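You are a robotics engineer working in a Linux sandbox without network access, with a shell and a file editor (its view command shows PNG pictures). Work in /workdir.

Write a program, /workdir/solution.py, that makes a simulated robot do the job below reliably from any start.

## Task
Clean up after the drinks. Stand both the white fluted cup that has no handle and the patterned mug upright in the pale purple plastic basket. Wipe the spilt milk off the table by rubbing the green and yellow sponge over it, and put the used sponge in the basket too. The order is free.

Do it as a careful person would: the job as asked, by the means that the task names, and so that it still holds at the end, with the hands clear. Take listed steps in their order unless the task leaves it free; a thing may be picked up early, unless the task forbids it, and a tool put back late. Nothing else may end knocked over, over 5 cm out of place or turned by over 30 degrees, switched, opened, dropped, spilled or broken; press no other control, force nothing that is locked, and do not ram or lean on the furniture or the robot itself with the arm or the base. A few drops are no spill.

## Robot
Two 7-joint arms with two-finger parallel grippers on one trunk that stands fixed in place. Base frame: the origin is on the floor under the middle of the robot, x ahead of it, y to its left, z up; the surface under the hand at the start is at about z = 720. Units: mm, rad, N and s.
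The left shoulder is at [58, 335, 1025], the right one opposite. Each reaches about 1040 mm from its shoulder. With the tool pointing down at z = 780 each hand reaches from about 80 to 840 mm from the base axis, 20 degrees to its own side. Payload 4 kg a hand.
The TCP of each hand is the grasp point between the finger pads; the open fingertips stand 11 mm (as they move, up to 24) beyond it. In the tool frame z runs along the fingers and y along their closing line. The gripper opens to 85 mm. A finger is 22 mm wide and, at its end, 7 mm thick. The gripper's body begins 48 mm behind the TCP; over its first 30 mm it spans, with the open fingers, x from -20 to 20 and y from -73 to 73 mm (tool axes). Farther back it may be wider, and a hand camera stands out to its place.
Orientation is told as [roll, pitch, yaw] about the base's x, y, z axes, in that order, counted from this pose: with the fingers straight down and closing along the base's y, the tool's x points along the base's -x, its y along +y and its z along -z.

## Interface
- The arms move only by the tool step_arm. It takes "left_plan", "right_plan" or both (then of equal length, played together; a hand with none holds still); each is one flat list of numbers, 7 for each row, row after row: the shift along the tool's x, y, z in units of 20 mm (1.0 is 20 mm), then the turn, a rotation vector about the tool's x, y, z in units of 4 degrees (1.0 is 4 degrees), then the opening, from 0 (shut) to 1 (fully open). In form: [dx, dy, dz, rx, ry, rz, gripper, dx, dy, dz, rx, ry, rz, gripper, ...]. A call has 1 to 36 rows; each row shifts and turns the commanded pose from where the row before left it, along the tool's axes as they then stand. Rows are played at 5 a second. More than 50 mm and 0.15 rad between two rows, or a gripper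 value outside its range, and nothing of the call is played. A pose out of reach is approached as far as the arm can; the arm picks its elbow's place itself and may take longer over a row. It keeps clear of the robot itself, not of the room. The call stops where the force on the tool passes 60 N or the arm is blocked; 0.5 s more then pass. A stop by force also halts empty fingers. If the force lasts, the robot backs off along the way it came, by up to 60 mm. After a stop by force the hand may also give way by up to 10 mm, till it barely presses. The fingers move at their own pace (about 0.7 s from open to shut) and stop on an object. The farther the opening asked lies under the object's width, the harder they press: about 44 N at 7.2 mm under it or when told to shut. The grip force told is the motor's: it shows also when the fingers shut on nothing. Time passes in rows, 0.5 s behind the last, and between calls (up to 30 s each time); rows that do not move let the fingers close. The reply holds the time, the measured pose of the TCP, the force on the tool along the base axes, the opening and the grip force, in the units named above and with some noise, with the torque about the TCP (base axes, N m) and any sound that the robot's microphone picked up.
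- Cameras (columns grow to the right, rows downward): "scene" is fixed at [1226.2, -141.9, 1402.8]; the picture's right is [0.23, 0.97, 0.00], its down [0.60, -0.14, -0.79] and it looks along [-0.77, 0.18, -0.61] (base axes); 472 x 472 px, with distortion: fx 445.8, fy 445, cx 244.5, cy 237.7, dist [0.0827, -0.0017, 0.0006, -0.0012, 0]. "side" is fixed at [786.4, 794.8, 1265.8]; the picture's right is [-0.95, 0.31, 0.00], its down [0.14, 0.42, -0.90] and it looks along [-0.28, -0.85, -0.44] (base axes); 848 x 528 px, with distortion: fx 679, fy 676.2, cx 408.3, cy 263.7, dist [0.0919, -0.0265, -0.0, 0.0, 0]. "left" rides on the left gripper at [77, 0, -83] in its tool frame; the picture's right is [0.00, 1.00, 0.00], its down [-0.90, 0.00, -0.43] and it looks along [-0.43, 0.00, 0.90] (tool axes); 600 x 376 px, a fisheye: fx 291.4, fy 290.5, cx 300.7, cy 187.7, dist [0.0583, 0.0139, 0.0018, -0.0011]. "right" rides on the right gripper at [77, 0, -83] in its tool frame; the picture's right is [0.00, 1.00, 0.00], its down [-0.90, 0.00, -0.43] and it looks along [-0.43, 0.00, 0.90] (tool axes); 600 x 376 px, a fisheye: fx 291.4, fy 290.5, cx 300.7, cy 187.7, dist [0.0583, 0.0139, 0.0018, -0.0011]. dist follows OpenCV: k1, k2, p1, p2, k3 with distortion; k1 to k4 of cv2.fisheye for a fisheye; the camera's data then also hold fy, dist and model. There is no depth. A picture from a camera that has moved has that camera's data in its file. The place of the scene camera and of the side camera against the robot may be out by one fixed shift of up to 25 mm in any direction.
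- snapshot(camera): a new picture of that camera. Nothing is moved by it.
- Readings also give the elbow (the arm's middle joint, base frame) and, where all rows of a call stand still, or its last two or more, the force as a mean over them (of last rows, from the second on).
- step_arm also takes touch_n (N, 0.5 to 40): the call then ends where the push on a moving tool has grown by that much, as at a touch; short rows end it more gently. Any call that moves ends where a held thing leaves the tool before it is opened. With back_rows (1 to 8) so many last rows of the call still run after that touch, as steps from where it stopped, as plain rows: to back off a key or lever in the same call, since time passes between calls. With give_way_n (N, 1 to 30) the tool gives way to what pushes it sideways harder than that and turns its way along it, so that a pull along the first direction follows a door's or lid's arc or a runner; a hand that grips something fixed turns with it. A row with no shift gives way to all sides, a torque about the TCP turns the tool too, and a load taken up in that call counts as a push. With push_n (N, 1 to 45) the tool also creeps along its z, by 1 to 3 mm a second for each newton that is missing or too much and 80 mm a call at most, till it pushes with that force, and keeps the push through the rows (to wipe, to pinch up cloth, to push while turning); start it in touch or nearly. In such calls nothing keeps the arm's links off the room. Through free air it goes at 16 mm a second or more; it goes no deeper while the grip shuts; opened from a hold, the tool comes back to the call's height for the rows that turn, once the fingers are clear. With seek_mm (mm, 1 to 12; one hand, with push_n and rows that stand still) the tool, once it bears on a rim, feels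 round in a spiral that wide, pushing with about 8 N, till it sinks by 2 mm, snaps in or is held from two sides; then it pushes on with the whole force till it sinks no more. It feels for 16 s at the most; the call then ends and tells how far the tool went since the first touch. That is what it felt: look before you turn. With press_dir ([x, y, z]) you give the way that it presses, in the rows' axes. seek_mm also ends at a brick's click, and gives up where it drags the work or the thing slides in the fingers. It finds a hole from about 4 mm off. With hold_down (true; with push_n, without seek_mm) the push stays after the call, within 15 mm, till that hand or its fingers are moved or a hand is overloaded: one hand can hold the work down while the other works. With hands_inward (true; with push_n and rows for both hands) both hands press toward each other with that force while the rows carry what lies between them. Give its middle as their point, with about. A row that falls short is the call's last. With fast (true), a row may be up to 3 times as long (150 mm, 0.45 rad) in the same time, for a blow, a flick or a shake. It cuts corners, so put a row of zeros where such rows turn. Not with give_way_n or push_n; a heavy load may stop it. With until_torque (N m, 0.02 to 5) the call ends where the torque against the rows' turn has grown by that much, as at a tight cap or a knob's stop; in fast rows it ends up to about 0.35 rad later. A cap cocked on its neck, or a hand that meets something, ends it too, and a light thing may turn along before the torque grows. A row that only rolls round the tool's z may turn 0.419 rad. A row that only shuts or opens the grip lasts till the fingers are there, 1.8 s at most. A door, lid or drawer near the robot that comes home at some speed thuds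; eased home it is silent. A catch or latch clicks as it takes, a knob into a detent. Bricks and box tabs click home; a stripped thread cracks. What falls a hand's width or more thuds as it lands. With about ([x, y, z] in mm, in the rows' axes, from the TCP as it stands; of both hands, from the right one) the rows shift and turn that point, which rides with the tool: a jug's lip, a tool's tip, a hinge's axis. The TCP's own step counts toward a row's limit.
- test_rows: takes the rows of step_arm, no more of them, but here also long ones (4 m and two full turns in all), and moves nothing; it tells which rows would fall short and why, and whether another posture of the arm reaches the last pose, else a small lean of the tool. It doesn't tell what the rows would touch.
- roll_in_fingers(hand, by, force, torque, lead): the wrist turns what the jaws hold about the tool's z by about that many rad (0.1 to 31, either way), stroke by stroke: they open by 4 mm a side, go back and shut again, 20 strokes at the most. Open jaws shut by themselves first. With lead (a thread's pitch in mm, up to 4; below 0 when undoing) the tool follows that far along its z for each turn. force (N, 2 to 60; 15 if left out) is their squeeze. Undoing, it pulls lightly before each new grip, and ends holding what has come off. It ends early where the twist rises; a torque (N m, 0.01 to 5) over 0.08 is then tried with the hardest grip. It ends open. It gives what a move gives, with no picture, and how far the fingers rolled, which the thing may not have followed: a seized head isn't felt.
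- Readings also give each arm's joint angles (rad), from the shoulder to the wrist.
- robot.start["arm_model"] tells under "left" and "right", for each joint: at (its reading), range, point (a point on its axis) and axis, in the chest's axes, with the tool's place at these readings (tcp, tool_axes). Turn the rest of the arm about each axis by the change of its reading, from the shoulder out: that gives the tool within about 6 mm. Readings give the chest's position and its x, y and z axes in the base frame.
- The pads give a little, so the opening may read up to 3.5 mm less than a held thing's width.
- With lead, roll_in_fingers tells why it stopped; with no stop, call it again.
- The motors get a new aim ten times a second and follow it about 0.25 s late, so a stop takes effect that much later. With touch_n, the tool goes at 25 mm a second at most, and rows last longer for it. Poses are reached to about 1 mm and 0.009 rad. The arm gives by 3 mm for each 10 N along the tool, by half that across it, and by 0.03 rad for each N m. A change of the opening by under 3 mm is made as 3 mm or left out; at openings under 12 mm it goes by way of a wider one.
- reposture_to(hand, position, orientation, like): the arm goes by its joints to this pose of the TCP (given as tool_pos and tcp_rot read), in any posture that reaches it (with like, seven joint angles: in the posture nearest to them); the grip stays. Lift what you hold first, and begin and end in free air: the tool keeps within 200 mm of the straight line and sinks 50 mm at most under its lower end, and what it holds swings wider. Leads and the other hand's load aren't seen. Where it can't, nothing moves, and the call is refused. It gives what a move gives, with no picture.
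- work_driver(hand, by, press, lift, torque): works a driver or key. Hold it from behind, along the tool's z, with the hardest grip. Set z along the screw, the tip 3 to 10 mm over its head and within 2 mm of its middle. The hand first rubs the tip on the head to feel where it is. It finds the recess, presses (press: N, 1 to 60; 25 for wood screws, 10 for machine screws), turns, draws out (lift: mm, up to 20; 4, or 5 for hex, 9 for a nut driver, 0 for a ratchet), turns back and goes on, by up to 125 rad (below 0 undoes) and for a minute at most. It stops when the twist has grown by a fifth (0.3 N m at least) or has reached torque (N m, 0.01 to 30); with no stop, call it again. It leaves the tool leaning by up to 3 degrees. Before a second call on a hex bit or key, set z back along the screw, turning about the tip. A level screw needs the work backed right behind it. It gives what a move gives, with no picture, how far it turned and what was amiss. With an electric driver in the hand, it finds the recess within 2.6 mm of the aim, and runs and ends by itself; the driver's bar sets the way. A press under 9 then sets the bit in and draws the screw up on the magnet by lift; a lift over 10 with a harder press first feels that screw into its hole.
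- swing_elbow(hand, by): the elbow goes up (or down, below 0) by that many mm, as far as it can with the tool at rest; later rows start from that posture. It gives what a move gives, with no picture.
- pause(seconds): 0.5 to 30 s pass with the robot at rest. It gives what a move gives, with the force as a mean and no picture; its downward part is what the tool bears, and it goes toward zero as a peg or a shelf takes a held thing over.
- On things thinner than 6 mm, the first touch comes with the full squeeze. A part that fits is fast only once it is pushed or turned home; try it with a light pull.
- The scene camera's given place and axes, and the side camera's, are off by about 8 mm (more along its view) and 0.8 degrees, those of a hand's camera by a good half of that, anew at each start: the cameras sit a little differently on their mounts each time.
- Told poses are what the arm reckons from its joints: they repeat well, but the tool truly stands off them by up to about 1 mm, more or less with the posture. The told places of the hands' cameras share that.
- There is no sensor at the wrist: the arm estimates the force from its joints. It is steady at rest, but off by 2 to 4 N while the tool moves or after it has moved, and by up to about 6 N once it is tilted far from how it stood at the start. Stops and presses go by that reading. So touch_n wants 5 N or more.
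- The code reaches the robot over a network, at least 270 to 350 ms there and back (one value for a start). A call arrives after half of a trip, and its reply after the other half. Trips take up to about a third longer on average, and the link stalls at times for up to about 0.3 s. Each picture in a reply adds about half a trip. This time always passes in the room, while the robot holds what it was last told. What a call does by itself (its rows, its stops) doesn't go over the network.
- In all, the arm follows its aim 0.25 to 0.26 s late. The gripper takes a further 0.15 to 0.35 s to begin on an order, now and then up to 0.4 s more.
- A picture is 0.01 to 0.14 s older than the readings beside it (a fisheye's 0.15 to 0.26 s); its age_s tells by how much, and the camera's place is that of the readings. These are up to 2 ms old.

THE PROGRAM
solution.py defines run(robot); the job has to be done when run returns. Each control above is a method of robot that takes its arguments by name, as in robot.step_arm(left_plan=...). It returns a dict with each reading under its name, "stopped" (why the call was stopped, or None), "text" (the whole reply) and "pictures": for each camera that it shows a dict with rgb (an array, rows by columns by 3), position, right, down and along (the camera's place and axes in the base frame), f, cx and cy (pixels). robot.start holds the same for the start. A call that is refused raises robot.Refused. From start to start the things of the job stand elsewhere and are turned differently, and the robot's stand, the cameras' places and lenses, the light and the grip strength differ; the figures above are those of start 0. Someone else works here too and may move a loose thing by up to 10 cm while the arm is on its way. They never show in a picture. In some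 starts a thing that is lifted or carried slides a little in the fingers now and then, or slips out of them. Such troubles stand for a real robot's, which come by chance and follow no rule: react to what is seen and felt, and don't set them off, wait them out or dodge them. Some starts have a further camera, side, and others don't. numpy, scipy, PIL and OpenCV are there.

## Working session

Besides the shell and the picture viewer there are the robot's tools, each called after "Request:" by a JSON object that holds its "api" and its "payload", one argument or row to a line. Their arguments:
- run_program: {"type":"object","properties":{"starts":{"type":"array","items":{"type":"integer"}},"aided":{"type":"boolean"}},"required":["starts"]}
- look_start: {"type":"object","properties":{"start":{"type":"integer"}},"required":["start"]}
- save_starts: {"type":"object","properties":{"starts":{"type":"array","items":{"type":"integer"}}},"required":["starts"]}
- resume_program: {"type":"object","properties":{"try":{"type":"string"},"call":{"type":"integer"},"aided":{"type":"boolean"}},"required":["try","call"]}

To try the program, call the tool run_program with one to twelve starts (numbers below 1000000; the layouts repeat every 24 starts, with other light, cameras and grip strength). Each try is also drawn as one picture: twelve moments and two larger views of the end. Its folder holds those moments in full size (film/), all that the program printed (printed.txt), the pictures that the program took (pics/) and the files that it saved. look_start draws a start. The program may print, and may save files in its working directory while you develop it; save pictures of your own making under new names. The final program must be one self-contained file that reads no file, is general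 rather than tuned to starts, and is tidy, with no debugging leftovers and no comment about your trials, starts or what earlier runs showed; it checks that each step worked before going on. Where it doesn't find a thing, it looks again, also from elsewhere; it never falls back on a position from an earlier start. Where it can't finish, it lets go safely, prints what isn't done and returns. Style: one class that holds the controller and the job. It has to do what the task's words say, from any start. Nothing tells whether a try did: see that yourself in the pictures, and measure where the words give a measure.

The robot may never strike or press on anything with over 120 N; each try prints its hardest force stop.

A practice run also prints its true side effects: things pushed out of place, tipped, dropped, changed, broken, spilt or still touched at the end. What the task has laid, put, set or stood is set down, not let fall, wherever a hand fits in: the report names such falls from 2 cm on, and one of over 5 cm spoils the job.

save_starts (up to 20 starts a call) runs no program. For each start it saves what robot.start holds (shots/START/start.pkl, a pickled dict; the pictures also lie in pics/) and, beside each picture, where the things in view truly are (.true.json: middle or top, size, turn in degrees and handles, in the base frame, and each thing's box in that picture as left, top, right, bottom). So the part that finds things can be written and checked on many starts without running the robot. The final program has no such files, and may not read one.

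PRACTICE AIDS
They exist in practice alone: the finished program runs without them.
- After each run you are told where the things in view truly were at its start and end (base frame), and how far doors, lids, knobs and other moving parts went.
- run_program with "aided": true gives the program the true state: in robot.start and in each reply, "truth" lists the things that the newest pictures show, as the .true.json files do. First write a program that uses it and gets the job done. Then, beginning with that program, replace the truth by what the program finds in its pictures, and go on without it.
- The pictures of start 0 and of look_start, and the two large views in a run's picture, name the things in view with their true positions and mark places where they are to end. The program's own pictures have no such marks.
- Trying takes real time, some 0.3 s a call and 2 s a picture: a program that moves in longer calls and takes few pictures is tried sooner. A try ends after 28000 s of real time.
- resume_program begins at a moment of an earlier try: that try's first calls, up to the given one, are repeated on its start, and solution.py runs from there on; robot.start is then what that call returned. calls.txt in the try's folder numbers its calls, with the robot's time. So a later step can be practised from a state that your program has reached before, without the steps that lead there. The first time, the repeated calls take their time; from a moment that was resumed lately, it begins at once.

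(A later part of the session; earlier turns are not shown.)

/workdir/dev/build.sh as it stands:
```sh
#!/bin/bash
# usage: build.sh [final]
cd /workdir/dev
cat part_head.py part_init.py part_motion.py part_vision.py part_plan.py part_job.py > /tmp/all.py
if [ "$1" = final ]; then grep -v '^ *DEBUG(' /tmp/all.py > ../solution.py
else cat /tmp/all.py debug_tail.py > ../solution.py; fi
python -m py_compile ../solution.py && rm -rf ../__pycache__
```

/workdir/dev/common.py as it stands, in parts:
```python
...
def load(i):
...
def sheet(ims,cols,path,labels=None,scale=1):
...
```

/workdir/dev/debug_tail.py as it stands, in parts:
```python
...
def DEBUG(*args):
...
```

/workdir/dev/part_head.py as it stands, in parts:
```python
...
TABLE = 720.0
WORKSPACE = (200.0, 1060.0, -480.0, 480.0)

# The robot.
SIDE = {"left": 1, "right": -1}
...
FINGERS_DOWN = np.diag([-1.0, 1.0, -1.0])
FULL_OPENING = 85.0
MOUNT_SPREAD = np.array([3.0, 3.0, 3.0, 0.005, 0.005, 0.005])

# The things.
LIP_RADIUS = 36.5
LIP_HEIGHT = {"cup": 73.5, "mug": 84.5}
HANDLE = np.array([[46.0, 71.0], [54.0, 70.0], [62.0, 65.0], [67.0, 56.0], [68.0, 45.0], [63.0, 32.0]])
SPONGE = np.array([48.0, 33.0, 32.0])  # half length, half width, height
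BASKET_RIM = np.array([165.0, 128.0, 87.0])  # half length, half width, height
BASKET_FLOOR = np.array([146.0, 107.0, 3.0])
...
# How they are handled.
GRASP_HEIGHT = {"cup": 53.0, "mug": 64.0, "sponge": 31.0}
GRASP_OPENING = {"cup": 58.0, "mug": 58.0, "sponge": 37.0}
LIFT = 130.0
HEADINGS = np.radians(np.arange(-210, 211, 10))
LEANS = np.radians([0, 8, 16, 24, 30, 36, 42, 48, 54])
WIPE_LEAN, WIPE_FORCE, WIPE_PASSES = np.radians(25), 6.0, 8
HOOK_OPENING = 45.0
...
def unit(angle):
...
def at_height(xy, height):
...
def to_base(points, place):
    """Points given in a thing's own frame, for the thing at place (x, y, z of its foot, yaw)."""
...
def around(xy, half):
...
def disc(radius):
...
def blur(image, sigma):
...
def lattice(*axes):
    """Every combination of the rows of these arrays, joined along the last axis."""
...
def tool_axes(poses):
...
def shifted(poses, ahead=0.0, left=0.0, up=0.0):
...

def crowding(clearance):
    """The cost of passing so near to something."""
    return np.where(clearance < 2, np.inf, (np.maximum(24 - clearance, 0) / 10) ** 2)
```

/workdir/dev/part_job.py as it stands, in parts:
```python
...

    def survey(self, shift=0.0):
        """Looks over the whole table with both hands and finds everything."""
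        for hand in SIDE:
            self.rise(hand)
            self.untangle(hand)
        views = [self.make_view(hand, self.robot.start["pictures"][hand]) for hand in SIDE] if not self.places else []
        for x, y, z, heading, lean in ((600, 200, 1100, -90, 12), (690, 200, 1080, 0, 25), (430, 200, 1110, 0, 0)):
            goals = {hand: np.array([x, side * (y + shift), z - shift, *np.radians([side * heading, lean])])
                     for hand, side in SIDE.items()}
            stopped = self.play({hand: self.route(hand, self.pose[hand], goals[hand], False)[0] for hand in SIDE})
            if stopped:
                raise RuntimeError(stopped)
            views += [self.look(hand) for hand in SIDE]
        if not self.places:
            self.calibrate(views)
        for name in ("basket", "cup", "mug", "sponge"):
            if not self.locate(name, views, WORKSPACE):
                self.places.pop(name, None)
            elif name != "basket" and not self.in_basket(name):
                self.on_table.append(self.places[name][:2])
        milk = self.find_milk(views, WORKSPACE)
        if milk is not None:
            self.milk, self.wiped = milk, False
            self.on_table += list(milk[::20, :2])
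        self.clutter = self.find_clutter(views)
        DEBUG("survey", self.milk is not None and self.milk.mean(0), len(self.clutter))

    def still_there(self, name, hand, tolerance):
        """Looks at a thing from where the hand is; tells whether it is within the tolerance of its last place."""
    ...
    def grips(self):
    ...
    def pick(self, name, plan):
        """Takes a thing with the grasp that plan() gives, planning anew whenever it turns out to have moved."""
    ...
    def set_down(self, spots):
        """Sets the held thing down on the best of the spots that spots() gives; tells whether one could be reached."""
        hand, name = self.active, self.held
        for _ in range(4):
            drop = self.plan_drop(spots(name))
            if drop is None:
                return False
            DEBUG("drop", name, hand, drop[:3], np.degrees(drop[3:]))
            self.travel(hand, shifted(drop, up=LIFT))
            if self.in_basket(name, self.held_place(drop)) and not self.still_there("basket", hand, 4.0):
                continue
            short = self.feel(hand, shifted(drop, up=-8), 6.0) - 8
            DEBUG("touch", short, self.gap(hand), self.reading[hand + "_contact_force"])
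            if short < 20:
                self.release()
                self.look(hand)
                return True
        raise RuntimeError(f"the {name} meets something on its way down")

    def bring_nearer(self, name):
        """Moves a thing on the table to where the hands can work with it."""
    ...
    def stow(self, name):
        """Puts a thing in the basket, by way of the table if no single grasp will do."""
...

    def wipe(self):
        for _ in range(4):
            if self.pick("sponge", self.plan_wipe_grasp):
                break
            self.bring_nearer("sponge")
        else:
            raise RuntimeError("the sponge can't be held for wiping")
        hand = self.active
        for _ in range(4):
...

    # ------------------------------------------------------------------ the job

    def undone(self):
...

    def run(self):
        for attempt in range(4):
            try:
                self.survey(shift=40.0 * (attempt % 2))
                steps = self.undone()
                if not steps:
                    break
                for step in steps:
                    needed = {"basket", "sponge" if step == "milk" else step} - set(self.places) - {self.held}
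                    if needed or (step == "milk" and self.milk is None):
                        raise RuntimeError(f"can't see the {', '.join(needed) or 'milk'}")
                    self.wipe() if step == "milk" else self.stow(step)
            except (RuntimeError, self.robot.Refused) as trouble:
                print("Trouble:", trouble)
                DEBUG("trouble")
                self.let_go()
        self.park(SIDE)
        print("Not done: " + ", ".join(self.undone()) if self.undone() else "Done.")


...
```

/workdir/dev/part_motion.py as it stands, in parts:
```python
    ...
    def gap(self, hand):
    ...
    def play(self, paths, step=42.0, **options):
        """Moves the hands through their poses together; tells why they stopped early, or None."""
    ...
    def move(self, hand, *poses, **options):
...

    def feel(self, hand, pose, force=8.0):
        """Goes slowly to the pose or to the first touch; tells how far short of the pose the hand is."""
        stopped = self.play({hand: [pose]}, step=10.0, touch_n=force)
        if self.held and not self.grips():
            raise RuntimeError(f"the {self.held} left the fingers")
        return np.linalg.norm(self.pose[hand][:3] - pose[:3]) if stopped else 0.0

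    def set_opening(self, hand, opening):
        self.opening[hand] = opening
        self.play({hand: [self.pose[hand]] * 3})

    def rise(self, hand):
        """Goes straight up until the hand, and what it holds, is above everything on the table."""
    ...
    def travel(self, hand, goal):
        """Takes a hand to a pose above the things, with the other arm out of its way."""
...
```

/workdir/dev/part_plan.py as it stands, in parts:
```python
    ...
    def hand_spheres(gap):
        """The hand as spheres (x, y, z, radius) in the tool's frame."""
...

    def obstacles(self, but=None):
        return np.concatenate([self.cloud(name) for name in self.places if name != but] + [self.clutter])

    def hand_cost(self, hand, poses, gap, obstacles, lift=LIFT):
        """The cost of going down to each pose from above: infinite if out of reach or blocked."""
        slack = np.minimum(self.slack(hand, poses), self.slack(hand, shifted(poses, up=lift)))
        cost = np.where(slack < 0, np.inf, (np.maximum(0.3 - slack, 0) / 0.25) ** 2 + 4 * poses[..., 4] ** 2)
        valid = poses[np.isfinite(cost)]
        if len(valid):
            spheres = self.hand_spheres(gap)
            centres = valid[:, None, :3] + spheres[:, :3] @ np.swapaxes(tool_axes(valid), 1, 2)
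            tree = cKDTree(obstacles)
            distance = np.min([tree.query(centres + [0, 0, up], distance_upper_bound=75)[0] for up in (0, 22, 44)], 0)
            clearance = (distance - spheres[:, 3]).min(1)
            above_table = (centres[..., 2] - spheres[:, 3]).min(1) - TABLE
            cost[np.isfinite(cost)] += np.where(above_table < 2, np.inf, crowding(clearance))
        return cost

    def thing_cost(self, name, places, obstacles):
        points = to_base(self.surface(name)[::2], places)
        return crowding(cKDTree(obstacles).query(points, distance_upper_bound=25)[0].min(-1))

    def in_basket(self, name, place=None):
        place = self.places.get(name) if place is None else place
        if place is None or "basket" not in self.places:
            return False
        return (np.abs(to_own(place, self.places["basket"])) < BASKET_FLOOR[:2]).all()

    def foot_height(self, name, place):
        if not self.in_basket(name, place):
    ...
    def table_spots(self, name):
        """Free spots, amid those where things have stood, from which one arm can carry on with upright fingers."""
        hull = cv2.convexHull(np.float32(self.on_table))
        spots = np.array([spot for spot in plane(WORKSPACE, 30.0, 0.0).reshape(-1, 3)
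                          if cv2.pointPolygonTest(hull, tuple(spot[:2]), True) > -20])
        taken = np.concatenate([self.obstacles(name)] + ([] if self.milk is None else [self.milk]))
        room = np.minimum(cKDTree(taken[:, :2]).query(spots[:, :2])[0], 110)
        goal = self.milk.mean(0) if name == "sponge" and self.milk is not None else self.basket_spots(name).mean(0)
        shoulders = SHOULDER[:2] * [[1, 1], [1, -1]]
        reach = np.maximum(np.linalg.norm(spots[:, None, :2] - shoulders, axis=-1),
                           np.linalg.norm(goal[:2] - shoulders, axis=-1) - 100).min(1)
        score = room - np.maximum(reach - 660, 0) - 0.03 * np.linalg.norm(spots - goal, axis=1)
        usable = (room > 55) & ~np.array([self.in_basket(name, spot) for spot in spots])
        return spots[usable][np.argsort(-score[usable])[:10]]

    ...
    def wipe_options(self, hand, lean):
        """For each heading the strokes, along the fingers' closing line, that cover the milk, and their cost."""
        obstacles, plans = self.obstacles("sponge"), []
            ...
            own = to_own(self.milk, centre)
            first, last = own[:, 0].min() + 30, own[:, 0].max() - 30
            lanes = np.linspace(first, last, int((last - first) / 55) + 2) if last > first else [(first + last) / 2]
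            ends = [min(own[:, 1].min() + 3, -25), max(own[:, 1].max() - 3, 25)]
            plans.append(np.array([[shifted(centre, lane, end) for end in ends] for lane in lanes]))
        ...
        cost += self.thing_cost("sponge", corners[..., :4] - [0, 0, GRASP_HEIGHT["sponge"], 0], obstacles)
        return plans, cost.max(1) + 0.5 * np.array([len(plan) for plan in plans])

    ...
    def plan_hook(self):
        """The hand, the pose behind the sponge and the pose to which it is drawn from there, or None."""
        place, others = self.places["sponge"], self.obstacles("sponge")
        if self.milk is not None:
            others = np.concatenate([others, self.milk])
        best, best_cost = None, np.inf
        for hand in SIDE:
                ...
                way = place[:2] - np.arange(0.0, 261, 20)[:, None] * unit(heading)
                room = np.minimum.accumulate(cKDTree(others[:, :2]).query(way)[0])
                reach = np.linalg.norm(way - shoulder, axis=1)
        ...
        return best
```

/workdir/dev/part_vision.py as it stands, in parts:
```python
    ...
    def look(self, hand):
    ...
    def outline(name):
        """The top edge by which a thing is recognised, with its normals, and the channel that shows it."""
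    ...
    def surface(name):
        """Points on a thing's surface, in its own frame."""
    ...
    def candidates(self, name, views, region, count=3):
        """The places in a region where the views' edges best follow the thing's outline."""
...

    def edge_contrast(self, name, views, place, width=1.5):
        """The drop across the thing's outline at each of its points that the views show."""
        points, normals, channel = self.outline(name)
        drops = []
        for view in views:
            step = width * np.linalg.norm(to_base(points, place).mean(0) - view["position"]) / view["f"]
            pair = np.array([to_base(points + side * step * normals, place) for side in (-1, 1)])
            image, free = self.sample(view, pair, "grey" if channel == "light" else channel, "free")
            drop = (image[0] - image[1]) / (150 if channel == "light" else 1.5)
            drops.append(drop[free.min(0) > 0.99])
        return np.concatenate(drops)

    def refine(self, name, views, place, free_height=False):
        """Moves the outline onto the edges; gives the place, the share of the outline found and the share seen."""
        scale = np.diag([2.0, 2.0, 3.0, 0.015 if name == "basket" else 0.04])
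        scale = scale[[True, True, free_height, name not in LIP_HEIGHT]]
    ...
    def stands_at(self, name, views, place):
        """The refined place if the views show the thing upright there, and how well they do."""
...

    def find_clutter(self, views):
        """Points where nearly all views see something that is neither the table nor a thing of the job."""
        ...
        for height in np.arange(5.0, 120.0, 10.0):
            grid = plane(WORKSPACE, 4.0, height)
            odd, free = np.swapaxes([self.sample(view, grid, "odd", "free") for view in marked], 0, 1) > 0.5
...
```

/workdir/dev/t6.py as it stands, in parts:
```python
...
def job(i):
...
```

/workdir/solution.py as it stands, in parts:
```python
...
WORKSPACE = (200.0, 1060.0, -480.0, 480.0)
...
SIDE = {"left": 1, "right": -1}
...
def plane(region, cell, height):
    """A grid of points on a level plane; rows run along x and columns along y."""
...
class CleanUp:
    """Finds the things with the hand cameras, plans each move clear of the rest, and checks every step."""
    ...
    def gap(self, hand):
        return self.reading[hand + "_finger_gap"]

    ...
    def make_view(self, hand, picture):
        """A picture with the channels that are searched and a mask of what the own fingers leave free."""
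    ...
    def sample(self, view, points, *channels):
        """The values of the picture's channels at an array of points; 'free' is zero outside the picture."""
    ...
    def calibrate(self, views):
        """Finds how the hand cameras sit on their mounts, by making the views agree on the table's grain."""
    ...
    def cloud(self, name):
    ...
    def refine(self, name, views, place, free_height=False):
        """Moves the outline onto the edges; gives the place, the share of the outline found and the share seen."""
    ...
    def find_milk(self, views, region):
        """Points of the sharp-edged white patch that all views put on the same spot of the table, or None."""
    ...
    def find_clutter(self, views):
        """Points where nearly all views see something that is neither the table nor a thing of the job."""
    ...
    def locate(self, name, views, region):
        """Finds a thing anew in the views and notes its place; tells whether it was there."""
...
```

View /workdir/dev/a.png

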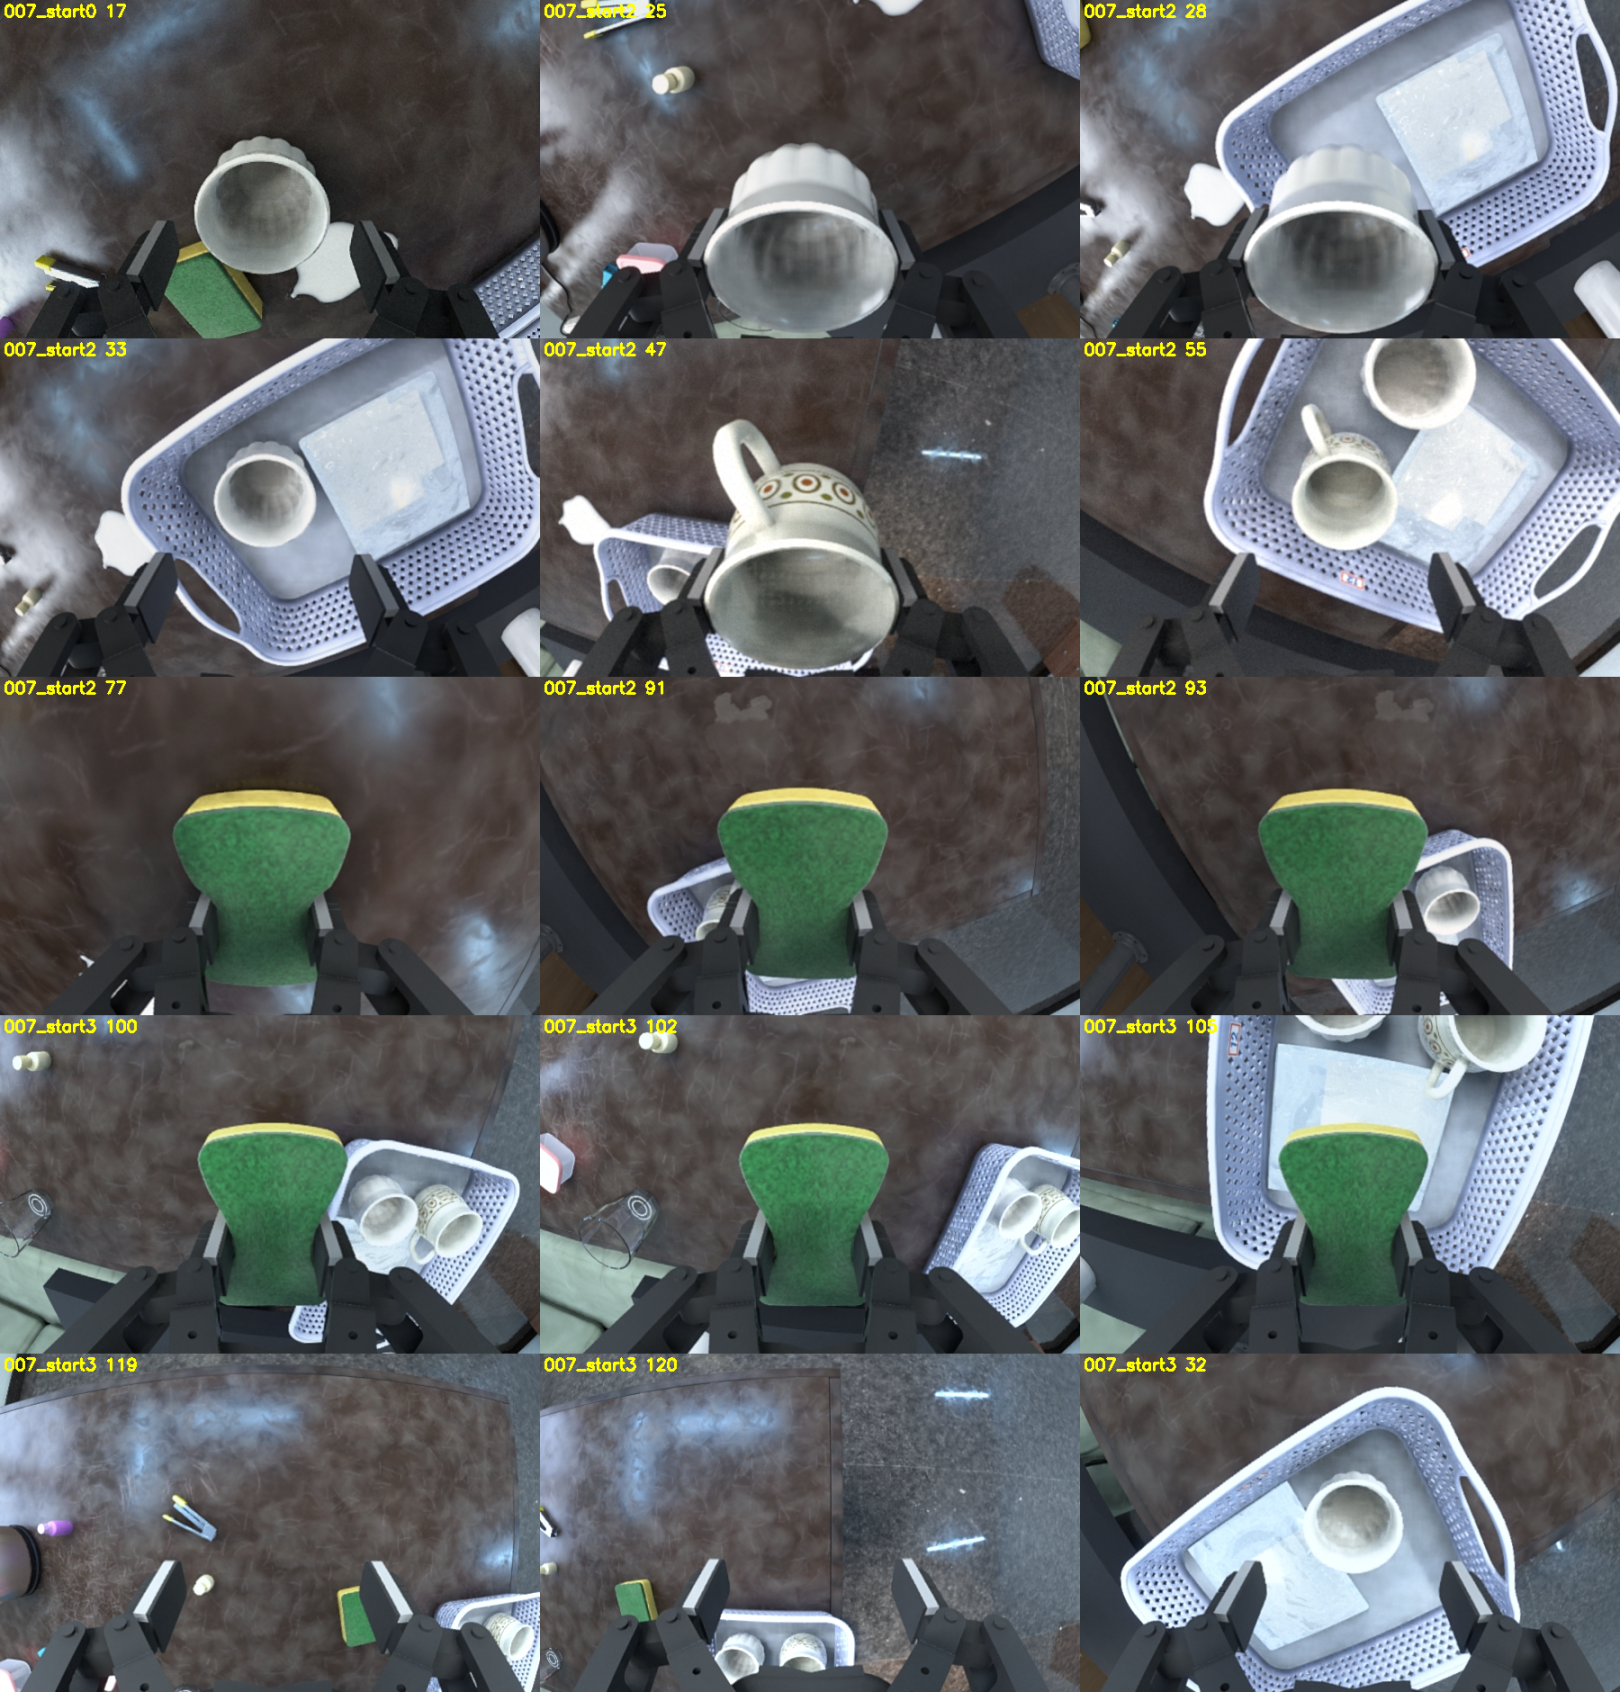

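```bash
cd /workdir/dev && cat > replay.py <<'E'
import sys,time,pickle,os,types,re
from common import *
sys.path.insert(0,'/workdir'); sys.dont_write_bytecode=True
import solution as S
from solution import *
np.set_printoptions(suppress=True,linewidth=170,precision=2)
def pics(run):
    out={}
    for f in sorted(glob.glob(f'/workdir/runs/{run}/pics/*.png')):
        n,c=os.path.basename(f)[:-4].split('_')
        if c not in SIDE: continue
        p=json.load(open(f[:-4]+'.json')); p={k:np.array(v) if isinstance(v,list) else v for k,v in p.items()}
        p['rgb']=cv2.imread(f)[...,::-1].copy(); out[int(n) if int(n) else c]=(c,p)
    return out
class R:
    def __init__(s,run):
        s.j=CleanUp(types.SimpleNamespace(start=load(0))); s.p=pics(run); s.keys=list(s.p); s.run=run
        s.survey=[s.view(k) for k in s.keys[:8]]
        f=f'/workdir/runs/{run}/mount.pkl'
        if os.path.exists(f): s.j.mount=pickle.load(open(f,'rb'))
        else: s.j.calibrate(s.survey); pickle.dump(s.j.mount,open('/tmp/m.pkl','wb'))
    def view(s,k,gap=85.):
        c,p=s.p[k]; s.j.reading=dict(s.j.reading); s.j.reading[c+'_finger_gap']=gap; return s.j.make_view(c,p)
def top(j,views,extra=()):
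    import warnings; warnings.simplefilter('ignore')
    G=plane(WORKSPACE,2,0); L=[np.where(f>.99,g,np.nan) for g,f in(j.sample(w,G,'grey','free') for w in views)]
    im=np.dstack([np.nan_to_num(np.nanmedian(L,0)).astype(np.uint8)]*3)
    def put(P,col):
        for p in P:
            a,b=int((p[0]-WORKSPACE[0])/2),int((p[1]-WORKSPACE[2])/2)
            if 0<=a<im.shape[0] and 0<=b<im.shape[1]: im[a,b]=col(p)
    if j.milk is not None: put(j.milk,lambda p:(0,200,255))
    for n in j.places: put(j.cloud(n),lambda p:(0,255,0))
    for d in((0,0,0),(2,0,0),(0,2,0),(2,2,0)): put(j.clutter+d,lambda p:(255,int((p[2]-720)*2.1),0))
    return im
E
cat > t7.py <<'E'
from replay import *
ims=[]
for run in ('007_start0','007_start2','007_start3','007_start8'):
    r=R(run); j=r.j
    for n in('basket','cup','mug','sponge'): j.locate(n,r.survey,WORKSPACE)
    j.milk=j.find_milk(r.survey,WORKSPACE); j.clutter=j.find_clutter(r.survey); ims.append(top(j,r.survey))
    if run=='007_start0': print('cup',j.refine('cup',[r.view(17)],j.places['cup']))
    if run=='007_start3':
        v=r.view(105,39); print('basket',j.places['basket'],j.refine('basket',[v],j.places['basket']))
        for ks in((116,117,119,120,123,124),(127,128,131,132,134,135)):
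            vs=[r.view(k) for k in ks]
            for n,p in(('cup',[493,-124,723,0]),('mug',[493.5,-226.7,723,0])): print(n,j.refine(n,vs,np.array(p,float),True))
sheet(ims,4,'a.png')
E
python t7.py
```

```text
cup (array([664.67, 169.16, 720.  ,   0.  ]), np.float32(0.94304985), 0.8928571428571429)
basket [ 422.14 -174.55  720.     -0.  ] (array([ 425.34, -175.32,  720.  ,   -0.02]), np.float32(0.62441796), 0.4669811320754717)
cup (array([ 493.73, -124.27,  723.61,    0.  ]), np.float32(0.6623964), 3.482142857142857)
mug (array([ 492.95, -226.75,  724.49,    0.  ]), np.float32(0.72749406), 3.9285714285714284)
cup (array([ 493.93, -124.14,  723.45,    0.  ]), np.float32(0.75066286), 3.544642857142857)
mug (array([ 493.37, -226.53,  725.36,    0.  ]), np.float32(0.68899107), 4.3125)
```

View /workdir/dev/a.png

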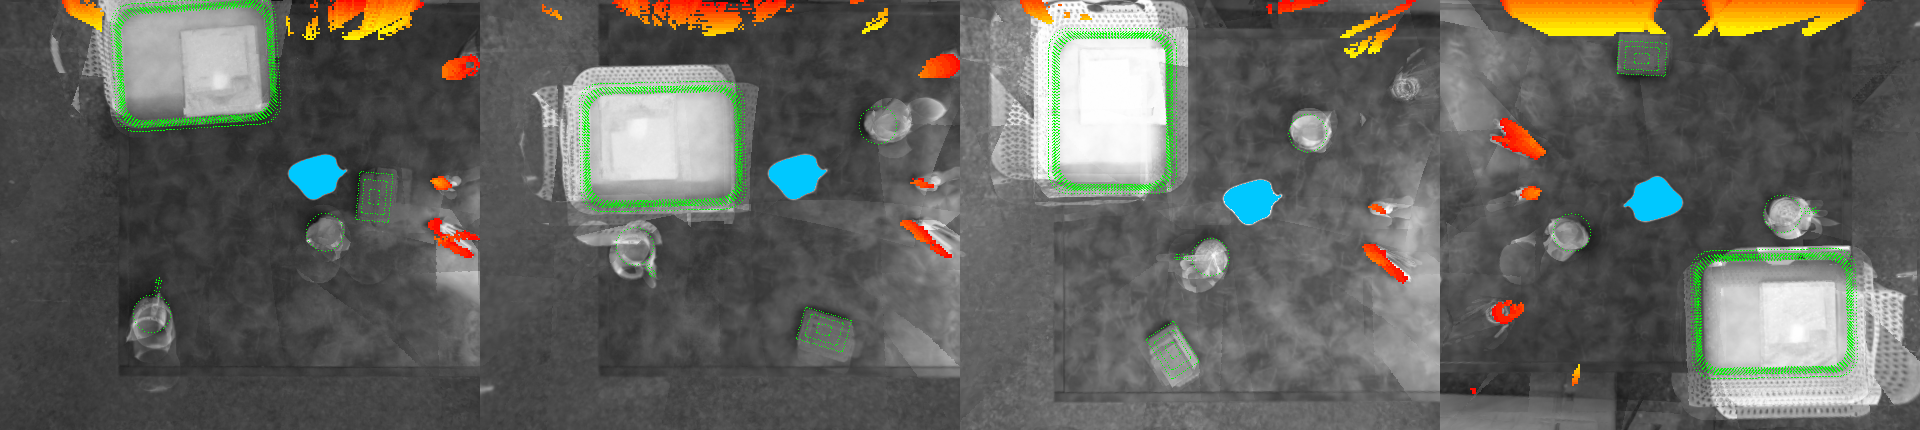

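```bash
cd /workdir/dev && cat > t8.py <<'E'
from replay import *
ims=[];lab=[]
for run,items in(('007_start0',[(14,'cup',665,170,0),(17,'cup',665,170,0)]),('007_start2',[(15,'cup',451,316,0),(17,'cup',451,316,0),(33,'cup',543,-45,3),(37,'mug',692.2,-170.3,0),(40,'mug',692.2,-170.3,0),(55,'mug',441.5,-46,3)]),('007_start3',[(32,'cup',493,-124,3),(54,'mug',493.5,-226.7,3),(123,'cup',493,-124,3),(124,'mug',493.5,-226.7,3)])):
    r=R(run); j=r.j
    for k,n,x,y,f in items:
        v=r.view(k); a,rad=np.meshgrid(np.radians(np.arange(0,360,1.)),np.arange(22,50,.2))
        P=at_height(np.array([x,y])+rad[...,None]*unit(a),LIP_HEIGHT[n]+f); g=j.sample(v,P,'grey')[0]
        im=np.dstack([np.uint8(g)]*3); im[int((36.5-22)/.2),::6]=(255,0,0); im[int((32.5-22)/.2),::6]=(0,255,0); ims.append(im); lab.append(f'{run[-1]} {k} {n}')
sheet(ims,4,'a.png',lab)
E
python t8.py
```

```text
(no output)
```

View /workdir/dev/a.png

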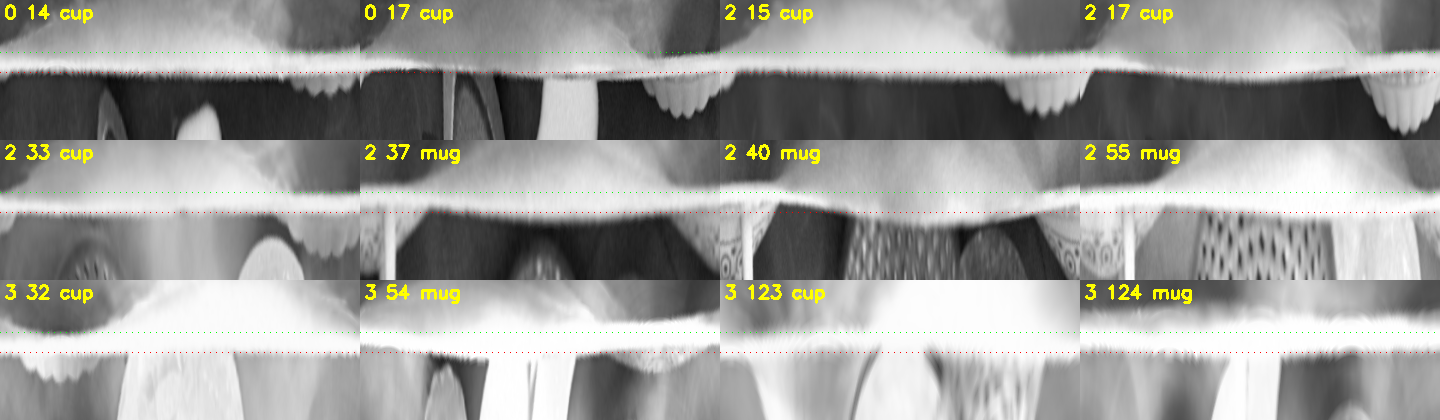

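```bash
cd /workdir/dev && python - <<'E'
def sub(f,a,b,n=1):
    s=open(f).read(); assert s.count(a)>=1,(f,a); open(f,'w').write(s.replace(a,b) if n==0 else s.replace(a,b,n))
def between(f,a,b,new):
    s=open(f).read(); i=s.index(a); k=s.index(b,i) if b else len(s); open(f,'w').write(s[:i]+new+s[k:])
sub('part_head.py','LIP_RADIUS = 36.5\nLIP_HEIGHT = {"cup": 73.5, "mug": 84.5}','LIP_RADIUS, LIP_WIDTH = 36.7, 4.2\nLIP_HEIGHT = {"cup": 74.5, "mug": 86.0}')
between('part_vision.py','    def edge_contrast','    def refine','''    def edge_contrast(self, name, views, place, width=1.5):
        """The drop across the thing's outline at each of its points that the views show; a lip has two edges."""
        points, normals, channel = self.outline(name)
        points, normals = to_base(points, place), to_base(normals, [0, 0, 0, place[3]])
        drops = []
        for view in views:
            step = width * max(np.linalg.norm(points.mean(0) - view["position"]) / view["f"], 1.5 if name == "basket" else 0.8)
            offsets = [-step, step] + ([step - LIP_WIDTH, -step - LIP_WIDTH] if name in LIP_HEIGHT else [])
            rings = points + np.multiply.outer(offsets, normals)
            image, free = self.sample(view, rings, "grey" if channel == "light" else channel, "free")
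            drop = (image[::2] - image[1::2]).max(0) / (150 if channel == "light" else 1.5)
            drops.append(drop[free.min(0) > 0.99])
        return np.concatenate(drops)

''')
E
cat > edit.py <<'E'
def sub(f,a,b,n=1):
    s=open(f).read(); assert s.count(a)>=1,(f,a); open(f,'w').write(s.replace(a,b) if n==0 else s.replace(a,b,n))
def between(f,a,b,new):
    s=open(f).read(); i=s.index(a); k=s.index(b,i) if b else len(s); open(f,'w').write(s[:i]+new+s[k:])
E
./build.sh; cat > t9.py <<'E'
from replay import *
from t6 import job
np.set_printoptions(precision=1)
for i in range(12):
    r=R(f'006_start{i}'); j=r.j; tr=job(i)[0].places; o=[]
    for n in('basket','cup','mug'):
        fs=[]
        for p in j.candidates(n,r.survey,WORKSPACE,4):
            q,f,s=j.refine(n,r.survey,p,n!='basket'); fs.append(('T' if np.hypot(*(q-tr[n])[:2])<6 else 'f')+'%.2f/%.0f'%(f,q[2]-720))
        o.append(n+' '+' '.join(fs))
    print(i,*o)
for run,items in(('007_start0',[([14],'cup',665,170,0),([17],'cup',665,170,0)]),('007_start2',[([15],'cup',451,316,0),([17],'cup',451,316,0),([33],'cup',543,-45,3),([37],'mug',692.2,-170.3,0),([40],'mug',692.2,-170.3,0),([55],'mug',441.5,-46,3)]),('007_start3',[([32],'cup',493,-124,3),([54],'mug',493.5,-226.7,3),((116,117,119,120,123,124),'cup',493,-124,3),((127,128,131,132,134,135),'mug',493.5,-226.7,3),([105],'basket',422,-174,0)])):
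    r=R(run); j=r.j
    for ks,n,x,y,f in items:
        p=np.array([x,y,720+f,0.]); vs=[r.view(k) for k in ks]
        a=j.refine(n,vs,p); b=j.refine(n,vs,p,True); print(run[-1],ks[0],n,a[0]-p,'%.2f %.2f'%a[1:],b[0]-p,'%.2f'%b[1])
E
python t9.py
```

```text
0 basket T0.99/0 f0.57/0 f0.47/0 f0.48/0 cup T1.00/-0 f1.00/11 f0.57/4 f0.60/14 mug T1.00/-0 f0.66/1 f0.61/2 f0.54/1
1 basket T0.99/0 f0.64/0 f0.55/0 f0.50/0 cup T0.99/-1 f1.00/12 f0.56/15 f0.47/2 mug T1.00/0 f0.55/2 f0.58/3 f0.99/-12
2 basket T1.00/0 f0.60/0 f0.60/0 T1.00/0 cup T0.99/0 f1.00/11 f0.56/15 f0.47/6 mug T1.00/0 f0.56/3 f0.99/-11 f0.61/1
3 basket T0.95/0 f0.54/0 f0.54/0 f0.56/0 cup T1.00/0 f0.99/11 f0.54/16 f0.56/14 mug T0.99/-1 f1.00/-11 f0.56/3 f0.54/5
4 basket T0.97/0 f0.60/0 f0.59/0 T0.97/0 cup T0.98/0 f1.00/12 f0.58/-2 f0.48/-1 mug T1.00/0 f0.98/-11 f0.57/6 f0.68/-36
5 basket T0.99/0 f0.66/0 f0.64/0 T0.99/0 cup T1.00/1 f1.00/12 f0.36/1 f0.31/-7 mug T1.00/0 f1.00/-11 f0.55/5 f0.62/4
6 basket T0.99/0 f0.63/0 T0.99/0 f0.54/0 cup T1.00/1 f1.00/12 f0.56/16 f0.72/-22 mug T1.00/1 f1.00/-11 f0.57/5 f0.71/-34
7 basket T0.99/0 f0.58/0 f0.60/0 f0.58/0 cup T1.00/0 f1.00/11 f0.38/-2 f0.50/-17 mug T1.00/-1 f1.00/-11 f0.53/5 f0.57/2
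8 basket T0.98/0 f0.61/0 T0.98/0 T0.98/0 cup T1.00/0 f0.99/12 f0.68/12 f0.57/-2 mug T0.99/0 f1.00/-12 f0.62/-19 f0.55/3
9 basket T0.99/0 f0.60/0 T0.99/0 f0.56/0 cup T1.00/0 f1.00/12 f0.53/16 f0.56/-74 mug T1.00/0 f1.00/-11 f0.53/4 f0.58/3
10 basket T0.99/0 f0.62/0 f0.60/0 f0.59/0 cup T1.00/1 f0.99/12 f0.66/8 f0.30/-2 mug T0.99/1 f0.66/-3 f1.00/-11 f0.56/6
11 basket T0.99/0 f0.59/0 f0.54/0 f0.53/0 cup T1.00/0 f1.00/12 f0.60/14 f0.62/15 mug T1.00/0 f1.00/-11 f0.62/3 f0.59/3
0 14 cup [-0.1 -0.6  0.   0. ] 1.00 1.00 [-0.2 -0.5 -0.6  0. ] 1.00
0 17 cup [ 0.  -1.2  0.   0. ] 0.97 0.88 [ 0.1 -1.3  0.2  0. ] 0.97
2 15 cup [-0.1 -0.8  0.   0. ] 1.00 1.00 [-0.  -0.8  0.1  0. ] 1.00
2 17 cup [-0.3 -0.4  0.   0. ] 1.00 0.90 [-0.2 -0.5  0.2  0. ] 1.00
2 33 cup [ 0.5 -0.2  0.   0. ] 1.00 1.00 [ 0.2 -0.  -0.6  0. ] 1.00
2 37 mug [-0.6 -0.5  0.   0. ] 1.00 1.00 [-1.3 -0.6 -1.6  0. ] 1.00
2 40 mug [-0.6 -1.4  0.   0. ] 1.00 0.92 [-1.3 -1.5 -1.   0. ] 1.00
2 55 mug [ 0.4 -1.3  0.   0. ] 0.95 1.00 [-0.7 -1.6 -2.2  0. ] 0.98
3 32 cup [0.2 0.4 0.  0. ] 0.89 1.00 [ 0.2  0.2 -1.   0. ] 0.92
3 54 mug [-2.2  0.6  0.   0. ] 0.77 1.00 [-2.3  1.5 -3.6  0. ] 0.79
3 116 cup [ 0.6 -0.3  0.   0. ] 0.82 3.43 [ 0.6 -0.2 -0.1  0. ] 0.82
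3 127 mug [-0.7 -0.5  0.   0. ] 0.91 4.31 [-0.6 -0.1  0.7  0. ] 0.90
3 105 basket [ 5.1 -1.1  0.  -0. ] 0.96 0.42 [-0.3 -0.5  2.1 -0. ] 0.99
```

```bash
cd /workdir/dev && ls part_* build.sh edit.py replay.py && grep -n "LIP_WIDTH" part_*.py | head -4 && sed -n '/def stands_at/,/def bare_end/p' part_vision.py && cat debug_tail.py
```

```text
build.sh
edit.py
part_head.py
part_init.py
part_job.py
part_motion.py
part_plan.py
part_vision.py
replay.py
part_head.py:27:LIP_RADIUS, LIP_WIDTH = 36.7, 4.2
part_vision.py:188:            offsets = [-step, step] + ([step - LIP_WIDTH, -step - LIP_WIDTH] if name in LIP_HEIGHT else [])
    def stands_at(self, name, views, place):
        """The refined place if the views show the thing upright there, and how well they do."""
        place, found, seen = self.refine(name, views, place)
        if found < 0.5 or seen < 0.3:
            return None, 0.0
        if name != "basket":
            lifted, found, _ = self.refine(name, views, place, free_height=True)
            foot = self.foot_height(name, lifted)
            if abs(lifted[2] - TABLE - foot) > (5 if name in LIP_HEIGHT else 9):
                return None, 0.0
            place[2] = TABLE + foot
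        return (place, found) if found > 0.7 else (None, 0.0)

    def detect(self, name, views, region):
        """The place of a thing that stands upright in the region, or None."""
        fits = [self.stands_at(name, views, place) for place in self.candidates(name, views, region)]
        return max(fits, key=lambda fit: fit[1])[0]

    def bare_end(self, views, place):


_LOG, _JOB = [], []
def DEBUG(*args):
    out = []
    for a in args:
        if isinstance(a, (np.ndarray, list, float, np.floating)):
            a = np.round(np.asarray(a, float), 1 if np.abs(a).max() > 7 else 2).tolist()
        out.append(str(a))
    _LOG.append('%5.1f ' % (_JOB[0].reading['time'] if _JOB else 0) + ' '.join(out))
def run(robot):
    job = CleanUp(robot); _JOB.append(job)
    try:
        job.run()
    finally:
        open('log.txt', 'w').write('\n'.join(_LOG) + '\n')
```

```bash
cd /workdir/dev && python - <<'E'
from edit import *
sub('part_head.py','BASKET_RIM = np.array([165.0, 128.0, 87.0])','BASKET_RIM = np.array([165.0, 128.0, 88.0])')
sub('part_head.py','"sponge": 37.0}','"sponge": 27.0}')
sub('part_head.py','GRASP_HEIGHT = {"cup": 53.0, "mug": 64.0, "sponge": 31.0}','GRASP_HEIGHT = {"cup": 53.0, "mug": 64.0, "sponge": 32.0}')
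sub('part_head.py','WIPE_LEAN, WIPE_FORCE, WIPE_PASSES = np.radians(25), 6.0, 8','WIPE_LEAN, WIPE_FORCE, WIPE_PASSES = np.radians(25), 7.0, 4')
sub('part_head.py','WORKSPACE = (200.0, 1060.0, -480.0, 480.0)\n','WORKSPACE = (200.0, 1060.0, -480.0, 480.0)\nSEEN_FROM_ALL_SIDES = (292.0, *WORKSPACE[1:])\n')
sub('part_head.py','def crowding(','''def lookout(poses):
    """The poses, moved so that the camera has the spot of the table below them just above its picture's middle."""
    lean, height = poses[..., 4], poses[..., 2] - TABLE
    c, s = np.cos(lean), np.sin(lean)
    ahead, above = CAMERA[0] * c + CAMERA[1] * s, CAMERA[0] * s - CAMERA[1] * c
    return shifted(poses, ahead=-ahead - (height + above) * np.tan(lean - np.radians(15)))


def crowding(''')
sub('part_head.py','FULL_OPENING = 85.0\n','FULL_OPENING = 85.0\nCAMERA = (77.0, -83.0)  # along the tool\'s x and z\n')
sub('part_vision.py','grid = plane(WORKSPACE, 4.0, height)','grid = plane(SEEN_FROM_ALL_SIDES, 4.0, height)')
between('part_vision.py','    def stands_at','    def detect','''    def stands_at(self, name, views, place):
        """The refined place if the views show the thing upright there, and how well they do."""
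        lifted, found, seen = self.refine(name, views, place, free_height=True)
        foot = TABLE + (0.0 if name == "basket" else self.foot_height(name, lifted))
        if found < 0.72 or seen < 0.25 or abs(lifted[2] - foot) > (5.5 if name in LIP_HEIGHT else 10):
            return None, 0.0
        if name != "basket":
            lifted = self.refine(name, views, np.r_[lifted[:2], foot, lifted[3]])[0]
        return np.r_[lifted[:2], foot, lifted[3]], found

''')
sub('part_vision.py','    def find_clutter','''    def changed_area(self, before, after, points):
        """The area round these points of the table that differs between two views from the same pose."""
        grid = plane(around(points.mean(0), 100.0), 2.0, 0.5)
        (first, free), (second, free_too) = (self.sample(view, grid, "light", "free") for view in (before, after))
        usable = cv2.erode(np.uint8(free * free_too > 0.99), disc(2)) > 0
        near = cKDTree(points).query(grid)[0] < 15
        change = blur(second - first, 1.5)
        return 4.0 * (np.abs(change - np.median(change[usable]))[usable & near] > 0.07).sum() if usable.any() else 0.0

    def find_clutter''')
# motion
between('part_motion.py','    def feel(','    def set_opening','''    def feel(self, hand, pose, force=8.0):
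        """Goes slowly to the pose or to the first touch; tells how far short of the pose the hand is."""
        way = pose - self.pose[hand]
        creep = np.linspace(pose - way * min(20 / (np.linalg.norm(way[:3]) + 1), 1), pose, 8)
        stopped = self.play({hand: creep}, step=10.0, touch_n=force)
        if self.held and not self.grips():
            raise RuntimeError(f"the {self.held} left the fingers")
        return np.linalg.norm(self.pose[hand][:3] - pose[:3]) if stopped else 0.0

''')
# planning: clutter is soft
between('part_plan.py','    def obstacles(','    def in_basket','''    def obstacles(self, but=None):
        return np.concatenate([self.cloud(name) for name in self.places if name != but])

    def nearness(self, centres, radii, obstacles):
        """The cost of spheres (along the last but one axis) for coming near known things and the vaguer clutter."""
        costs = []
        for points in (obstacles, self.clutter):
            distance = cKDTree(points).query(centres, distance_upper_bound=np.max(radii) + 25)[0]
            costs.append(crowding((distance - radii).min(-1)))
        return costs[0] + np.minimum(costs[1], 6.0)

    def hand_cost(self, hand, poses, gap, obstacles, lift=LIFT):
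        """The cost of going down to each pose from above: infinite if out of reach or blocked."""
        slack = np.minimum(self.slack(hand, poses), self.slack(hand, shifted(poses, up=lift)))
        cost = np.where(slack < 0, np.inf, (np.maximum(0.3 - slack, 0) / 0.25) ** 2 + 4 * poses[..., 4] ** 2)
        valid = poses[np.isfinite(cost)]
        if len(valid):
            spheres = self.hand_spheres(gap)
            centres = valid[:, None, :3] + spheres[:, :3] @ np.swapaxes(tool_axes(valid), 1, 2)
            above_table = (centres[..., 2] - spheres[:, 3]).min(1) - TABLE
            swept = np.concatenate([centres + [0, 0, up] for up in (0, 22, 44)], 1)
            near = self.nearness(swept, np.tile(spheres[:, 3], 3), obstacles)
            cost[np.isfinite(cost)] += np.where(above_table < 2, np.inf, near)
        return cost

    def thing_cost(self, name, places, obstacles):
        return self.nearness(to_base(self.surface(name)[::2], places), 0.0, obstacles)

''')
sub('part_plan.py','taken = np.concatenate([self.obstacles(name)] +','taken = np.concatenate([self.obstacles(name), self.clutter] +')
sub('part_plan.py','''        place, others = self.places["sponge"], self.obstacles("sponge")
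        if self.milk is not None:
            others = np.concatenate([others, self.milk])
''','''        place, others = self.places["sponge"], self.obstacles("sponge")
        taken = cKDTree(np.concatenate([others, self.clutter] + ([] if self.milk is None else [self.milk]))[:, :2])
''')
sub('part_plan.py','cKDTree(others[:, :2]).query(way)[0]','taken.query(way)[0]')
sub('part_plan.py','''            first, last = own[:, 0].min() + 30, own[:, 0].max() - 30
            lanes = np.linspace(first, last, int((last - first) / 55) + 2) if last > first else [(first + last) / 2]
''','''            first, last = own[:, 0].min() + 20, own[:, 0].max() - 20
            lanes = np.linspace(first, last, int(abs(last - first) / 30) + 2)
''')
sub('part_plan.py','cost.max(1) + 0.5 * np.array([len(plan) for plan in plans])','cost.max(1)')
between('part_job.py','    def wipe(self):','    # ------------------------------------------------------------------ the job','''    def rub(self, lanes):
        """Presses the held sponge on the table and rubs it to and fro along each lane."""
        hand = self.active
        self.travel(hand, shifted(lanes[0, 0], up=LIFT))
        if self.feel(hand, shifted(lanes[0, 0], up=3)) > 30:
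            raise RuntimeError("the sponge met something above the milk")
        for near, far in lanes:
            strokes = np.array([near] * 2 + [far, far, near, near] * (WIPE_PASSES // 2))
            strokes[:, 2] = self.pose[hand][2]
            self.move(hand, *strokes, step=30.0, push_n=WIPE_FORCE, press_dir=(-tool_axes(near)[2]).tolist())
            DEBUG("stroke", self.pose[hand][:3], self.gap(hand), self.reading[hand + "_gripper_force"], self.reading[hand + "_contact_force"])
            if not self.grips():
                raise RuntimeError("the sponge left the fingers")

    def wipe(self):
        """Rubs over the milk until none is seen and another round no longer changes how the table looks."""
        for _ in range(4):
            if self.pick("sponge", self.plan_wipe_grasp):
                break
            self.bring_nearer("sponge")
        else:
            raise RuntimeError("the sponge can't be held for wiping")
        hand = self.active
        plans, cost = self.wipe_options(hand, self.pose[hand][4])
        cost += 0.2 * np.abs(HEADINGS - self.pose[hand][3])
        if not np.isfinite(cost.min()):
            raise RuntimeError("the milk can't be reached with the sponge")
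        lanes = shifted(plans[cost.argmin()], ahead=-self.hold[0])
        DEBUG("wipe", lanes[0, 0, :3], lanes[-1, -1, :3], np.degrees(lanes[0, 0, 3:]), len(lanes), cost.min())
        sides = shifted(lookout(shifted(np.array([lanes.mean((0, 1))] * 2), up=190)), left=[-190, 190])
        slack = self.slack(hand, sides)
        sides, before = sides[slack >= min(slack.max(), 0.05)], None
        for _ in range(5):
            self.rub(lanes)
            views = []
            for pose in sides:
                self.travel(hand, pose)
                views.append(self.look(hand))
            white = self.find_milk(views, around(self.milk.mean(0), 120.0))
            DEBUG("change", white is not None, before and [self.changed_area(*pair, self.milk) for pair in zip(before, views)])
            if white is None and before and max(self.changed_area(*pair, self.milk) for pair in zip(before, views)) < 100:
                self.wiped = True
                return
            lanes, before = lanes[::-1], views
        raise RuntimeError("some milk stays on the table")

''')
sub('part_job.py','''            if not self.locate(name, views, WORKSPACE):
                self.places.pop(name, None)
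''','''            if not self.locate(name, views, WORKSPACE) and not self.find_from_near(name):
                self.places.pop(name, None)
''')
sub('part_job.py','    def survey(','''    def look_over(self, spot):
        """A view of a spot from above, with the hand that gets there most easily."""
        poses = lookout(lattice([at_height(spot[:2], 220.0)], HEADINGS, LEANS).reshape(-1, 5))
        cost = {hand: np.maximum(0.3 - self.slack(hand, poses), 0) * 5 + np.abs(poses[:, 4] - 0.25)
                + 0.1 * np.abs(poses[:, 3] - self.pose[hand][3]) for hand in SIDE}
        hand = min(cost, key=lambda hand: cost[hand].min())
        self.travel(hand, poses[cost[hand].argmin()])
        return self.look(hand)

    def find_from_near(self, name):
        place = self.places.get(name)
        return place is not None and self.locate(name, [self.look_over(place)], around(place, 130.0))

    def survey(''')
sub('part_job.py','''            self.calibrate(views)
''','''            self.calibrate(views)
            DEBUG("mount", *self.mount.values(), SAVE(self.mount))
''')
sub('part_job.py','not self.still_there("basket", hand, 4.0)','not self.still_there("basket", hand, 6.0)')
sub('part_job.py','''                self.look(hand)
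                return True''','''                self.still_there(name, hand, 10.0)
                return True''')
sub('part_job.py','''            self.look(hand)
            self.rise(hand)
            self.look(hand)
''','''            DEBUG("held", self.look(hand) is None)
            self.rise(hand)
''')
between('part_job.py','    def run(self):','\n\ndef run(robot)','''    def work(self, attempt):
        """Looks at everything and does what is left; tells whether there was nothing left."""
        self.survey(shift=40.0 * (attempt % 2))
        steps = self.undone()
        for step in steps:
            unseen = {"basket", "sponge" if step == "milk" else step} - set(self.places) - {self.held}
            if unseen or (step == "milk" and self.milk is None):
                raise RuntimeError(f"can't see the {', '.join(unseen) or 'milk'}")
            if step == "milk":
                self.wipe()
            else:
                self.stow(step)
        return not steps

    def attempt(self, action, *arguments):
        try:
            return action(*arguments)
        except (RuntimeError, self.robot.Refused) as trouble:
            print("Trouble:", trouble)
            DEBUG("TROUBLE", trouble)
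            return False

    def run(self):
        for attempt in range(4):
            if self.attempt(self.work, attempt):
                break
            self.attempt(self.let_go)
        self.attempt(self.park, SIDE)
        print("Not done: " + ", ".join(self.undone()) if self.undone() else "Done.")
''')
sub('debug_tail.py','def run(robot):','''def SAVE(mount):
    import pickle; pickle.dump(mount, open('mount.pkl', 'wb')); return ''
def run(robot):''')
E
cat > lg.sh <<'E'
#!/bin/bash
# lg.sh run... : the log without the plain sightings
for r in "$@"; do echo "== $r"; grep -v '^.....\s\(basket\|cup\|mug\|sponge\|mount\|held\) ' /workdir/runs/$r/log.txt | tr -d '[],' | cut -c1-${W:-110}; done
E
chmod +x lg.sh; ./build.sh && python t6.py 0 17 18
```

```text
0 cup l(665 170 h-30 l8)(384 -155 h-30 l8) c0.4 mug l(829 -176 h-20 l48)(282 -162 h-150 l48) c4.6 sp l(595 269 h-5 l0)(324 -34 h-40 l0) c0.0 2s
17 cup l(643 -232 h-40 l24)(758 210 h20 l24) c0.9 mug l(353 226 h-50 l0)(658 228 h20 l0) c0.2 FETCH l(378 -168 h26 l0)(410 -60 h30 l0) c0.0 sponge NONE 3s
18 cup l(580 234 h-30 l8)(434 -116 h-30 l8) c0.4 RELAY r(952 -124 h-10 l48)(710 180 h0 l48) c2.8 mug l(710 180 h-10 l0)(332 -123 h-30 l0) c0.3 HOOK l(891 339 h0 l24)(761 339 h0 l16) sp l(706 339 h-92 l0)(374 5 h-90 l0) c0.0 2s
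```

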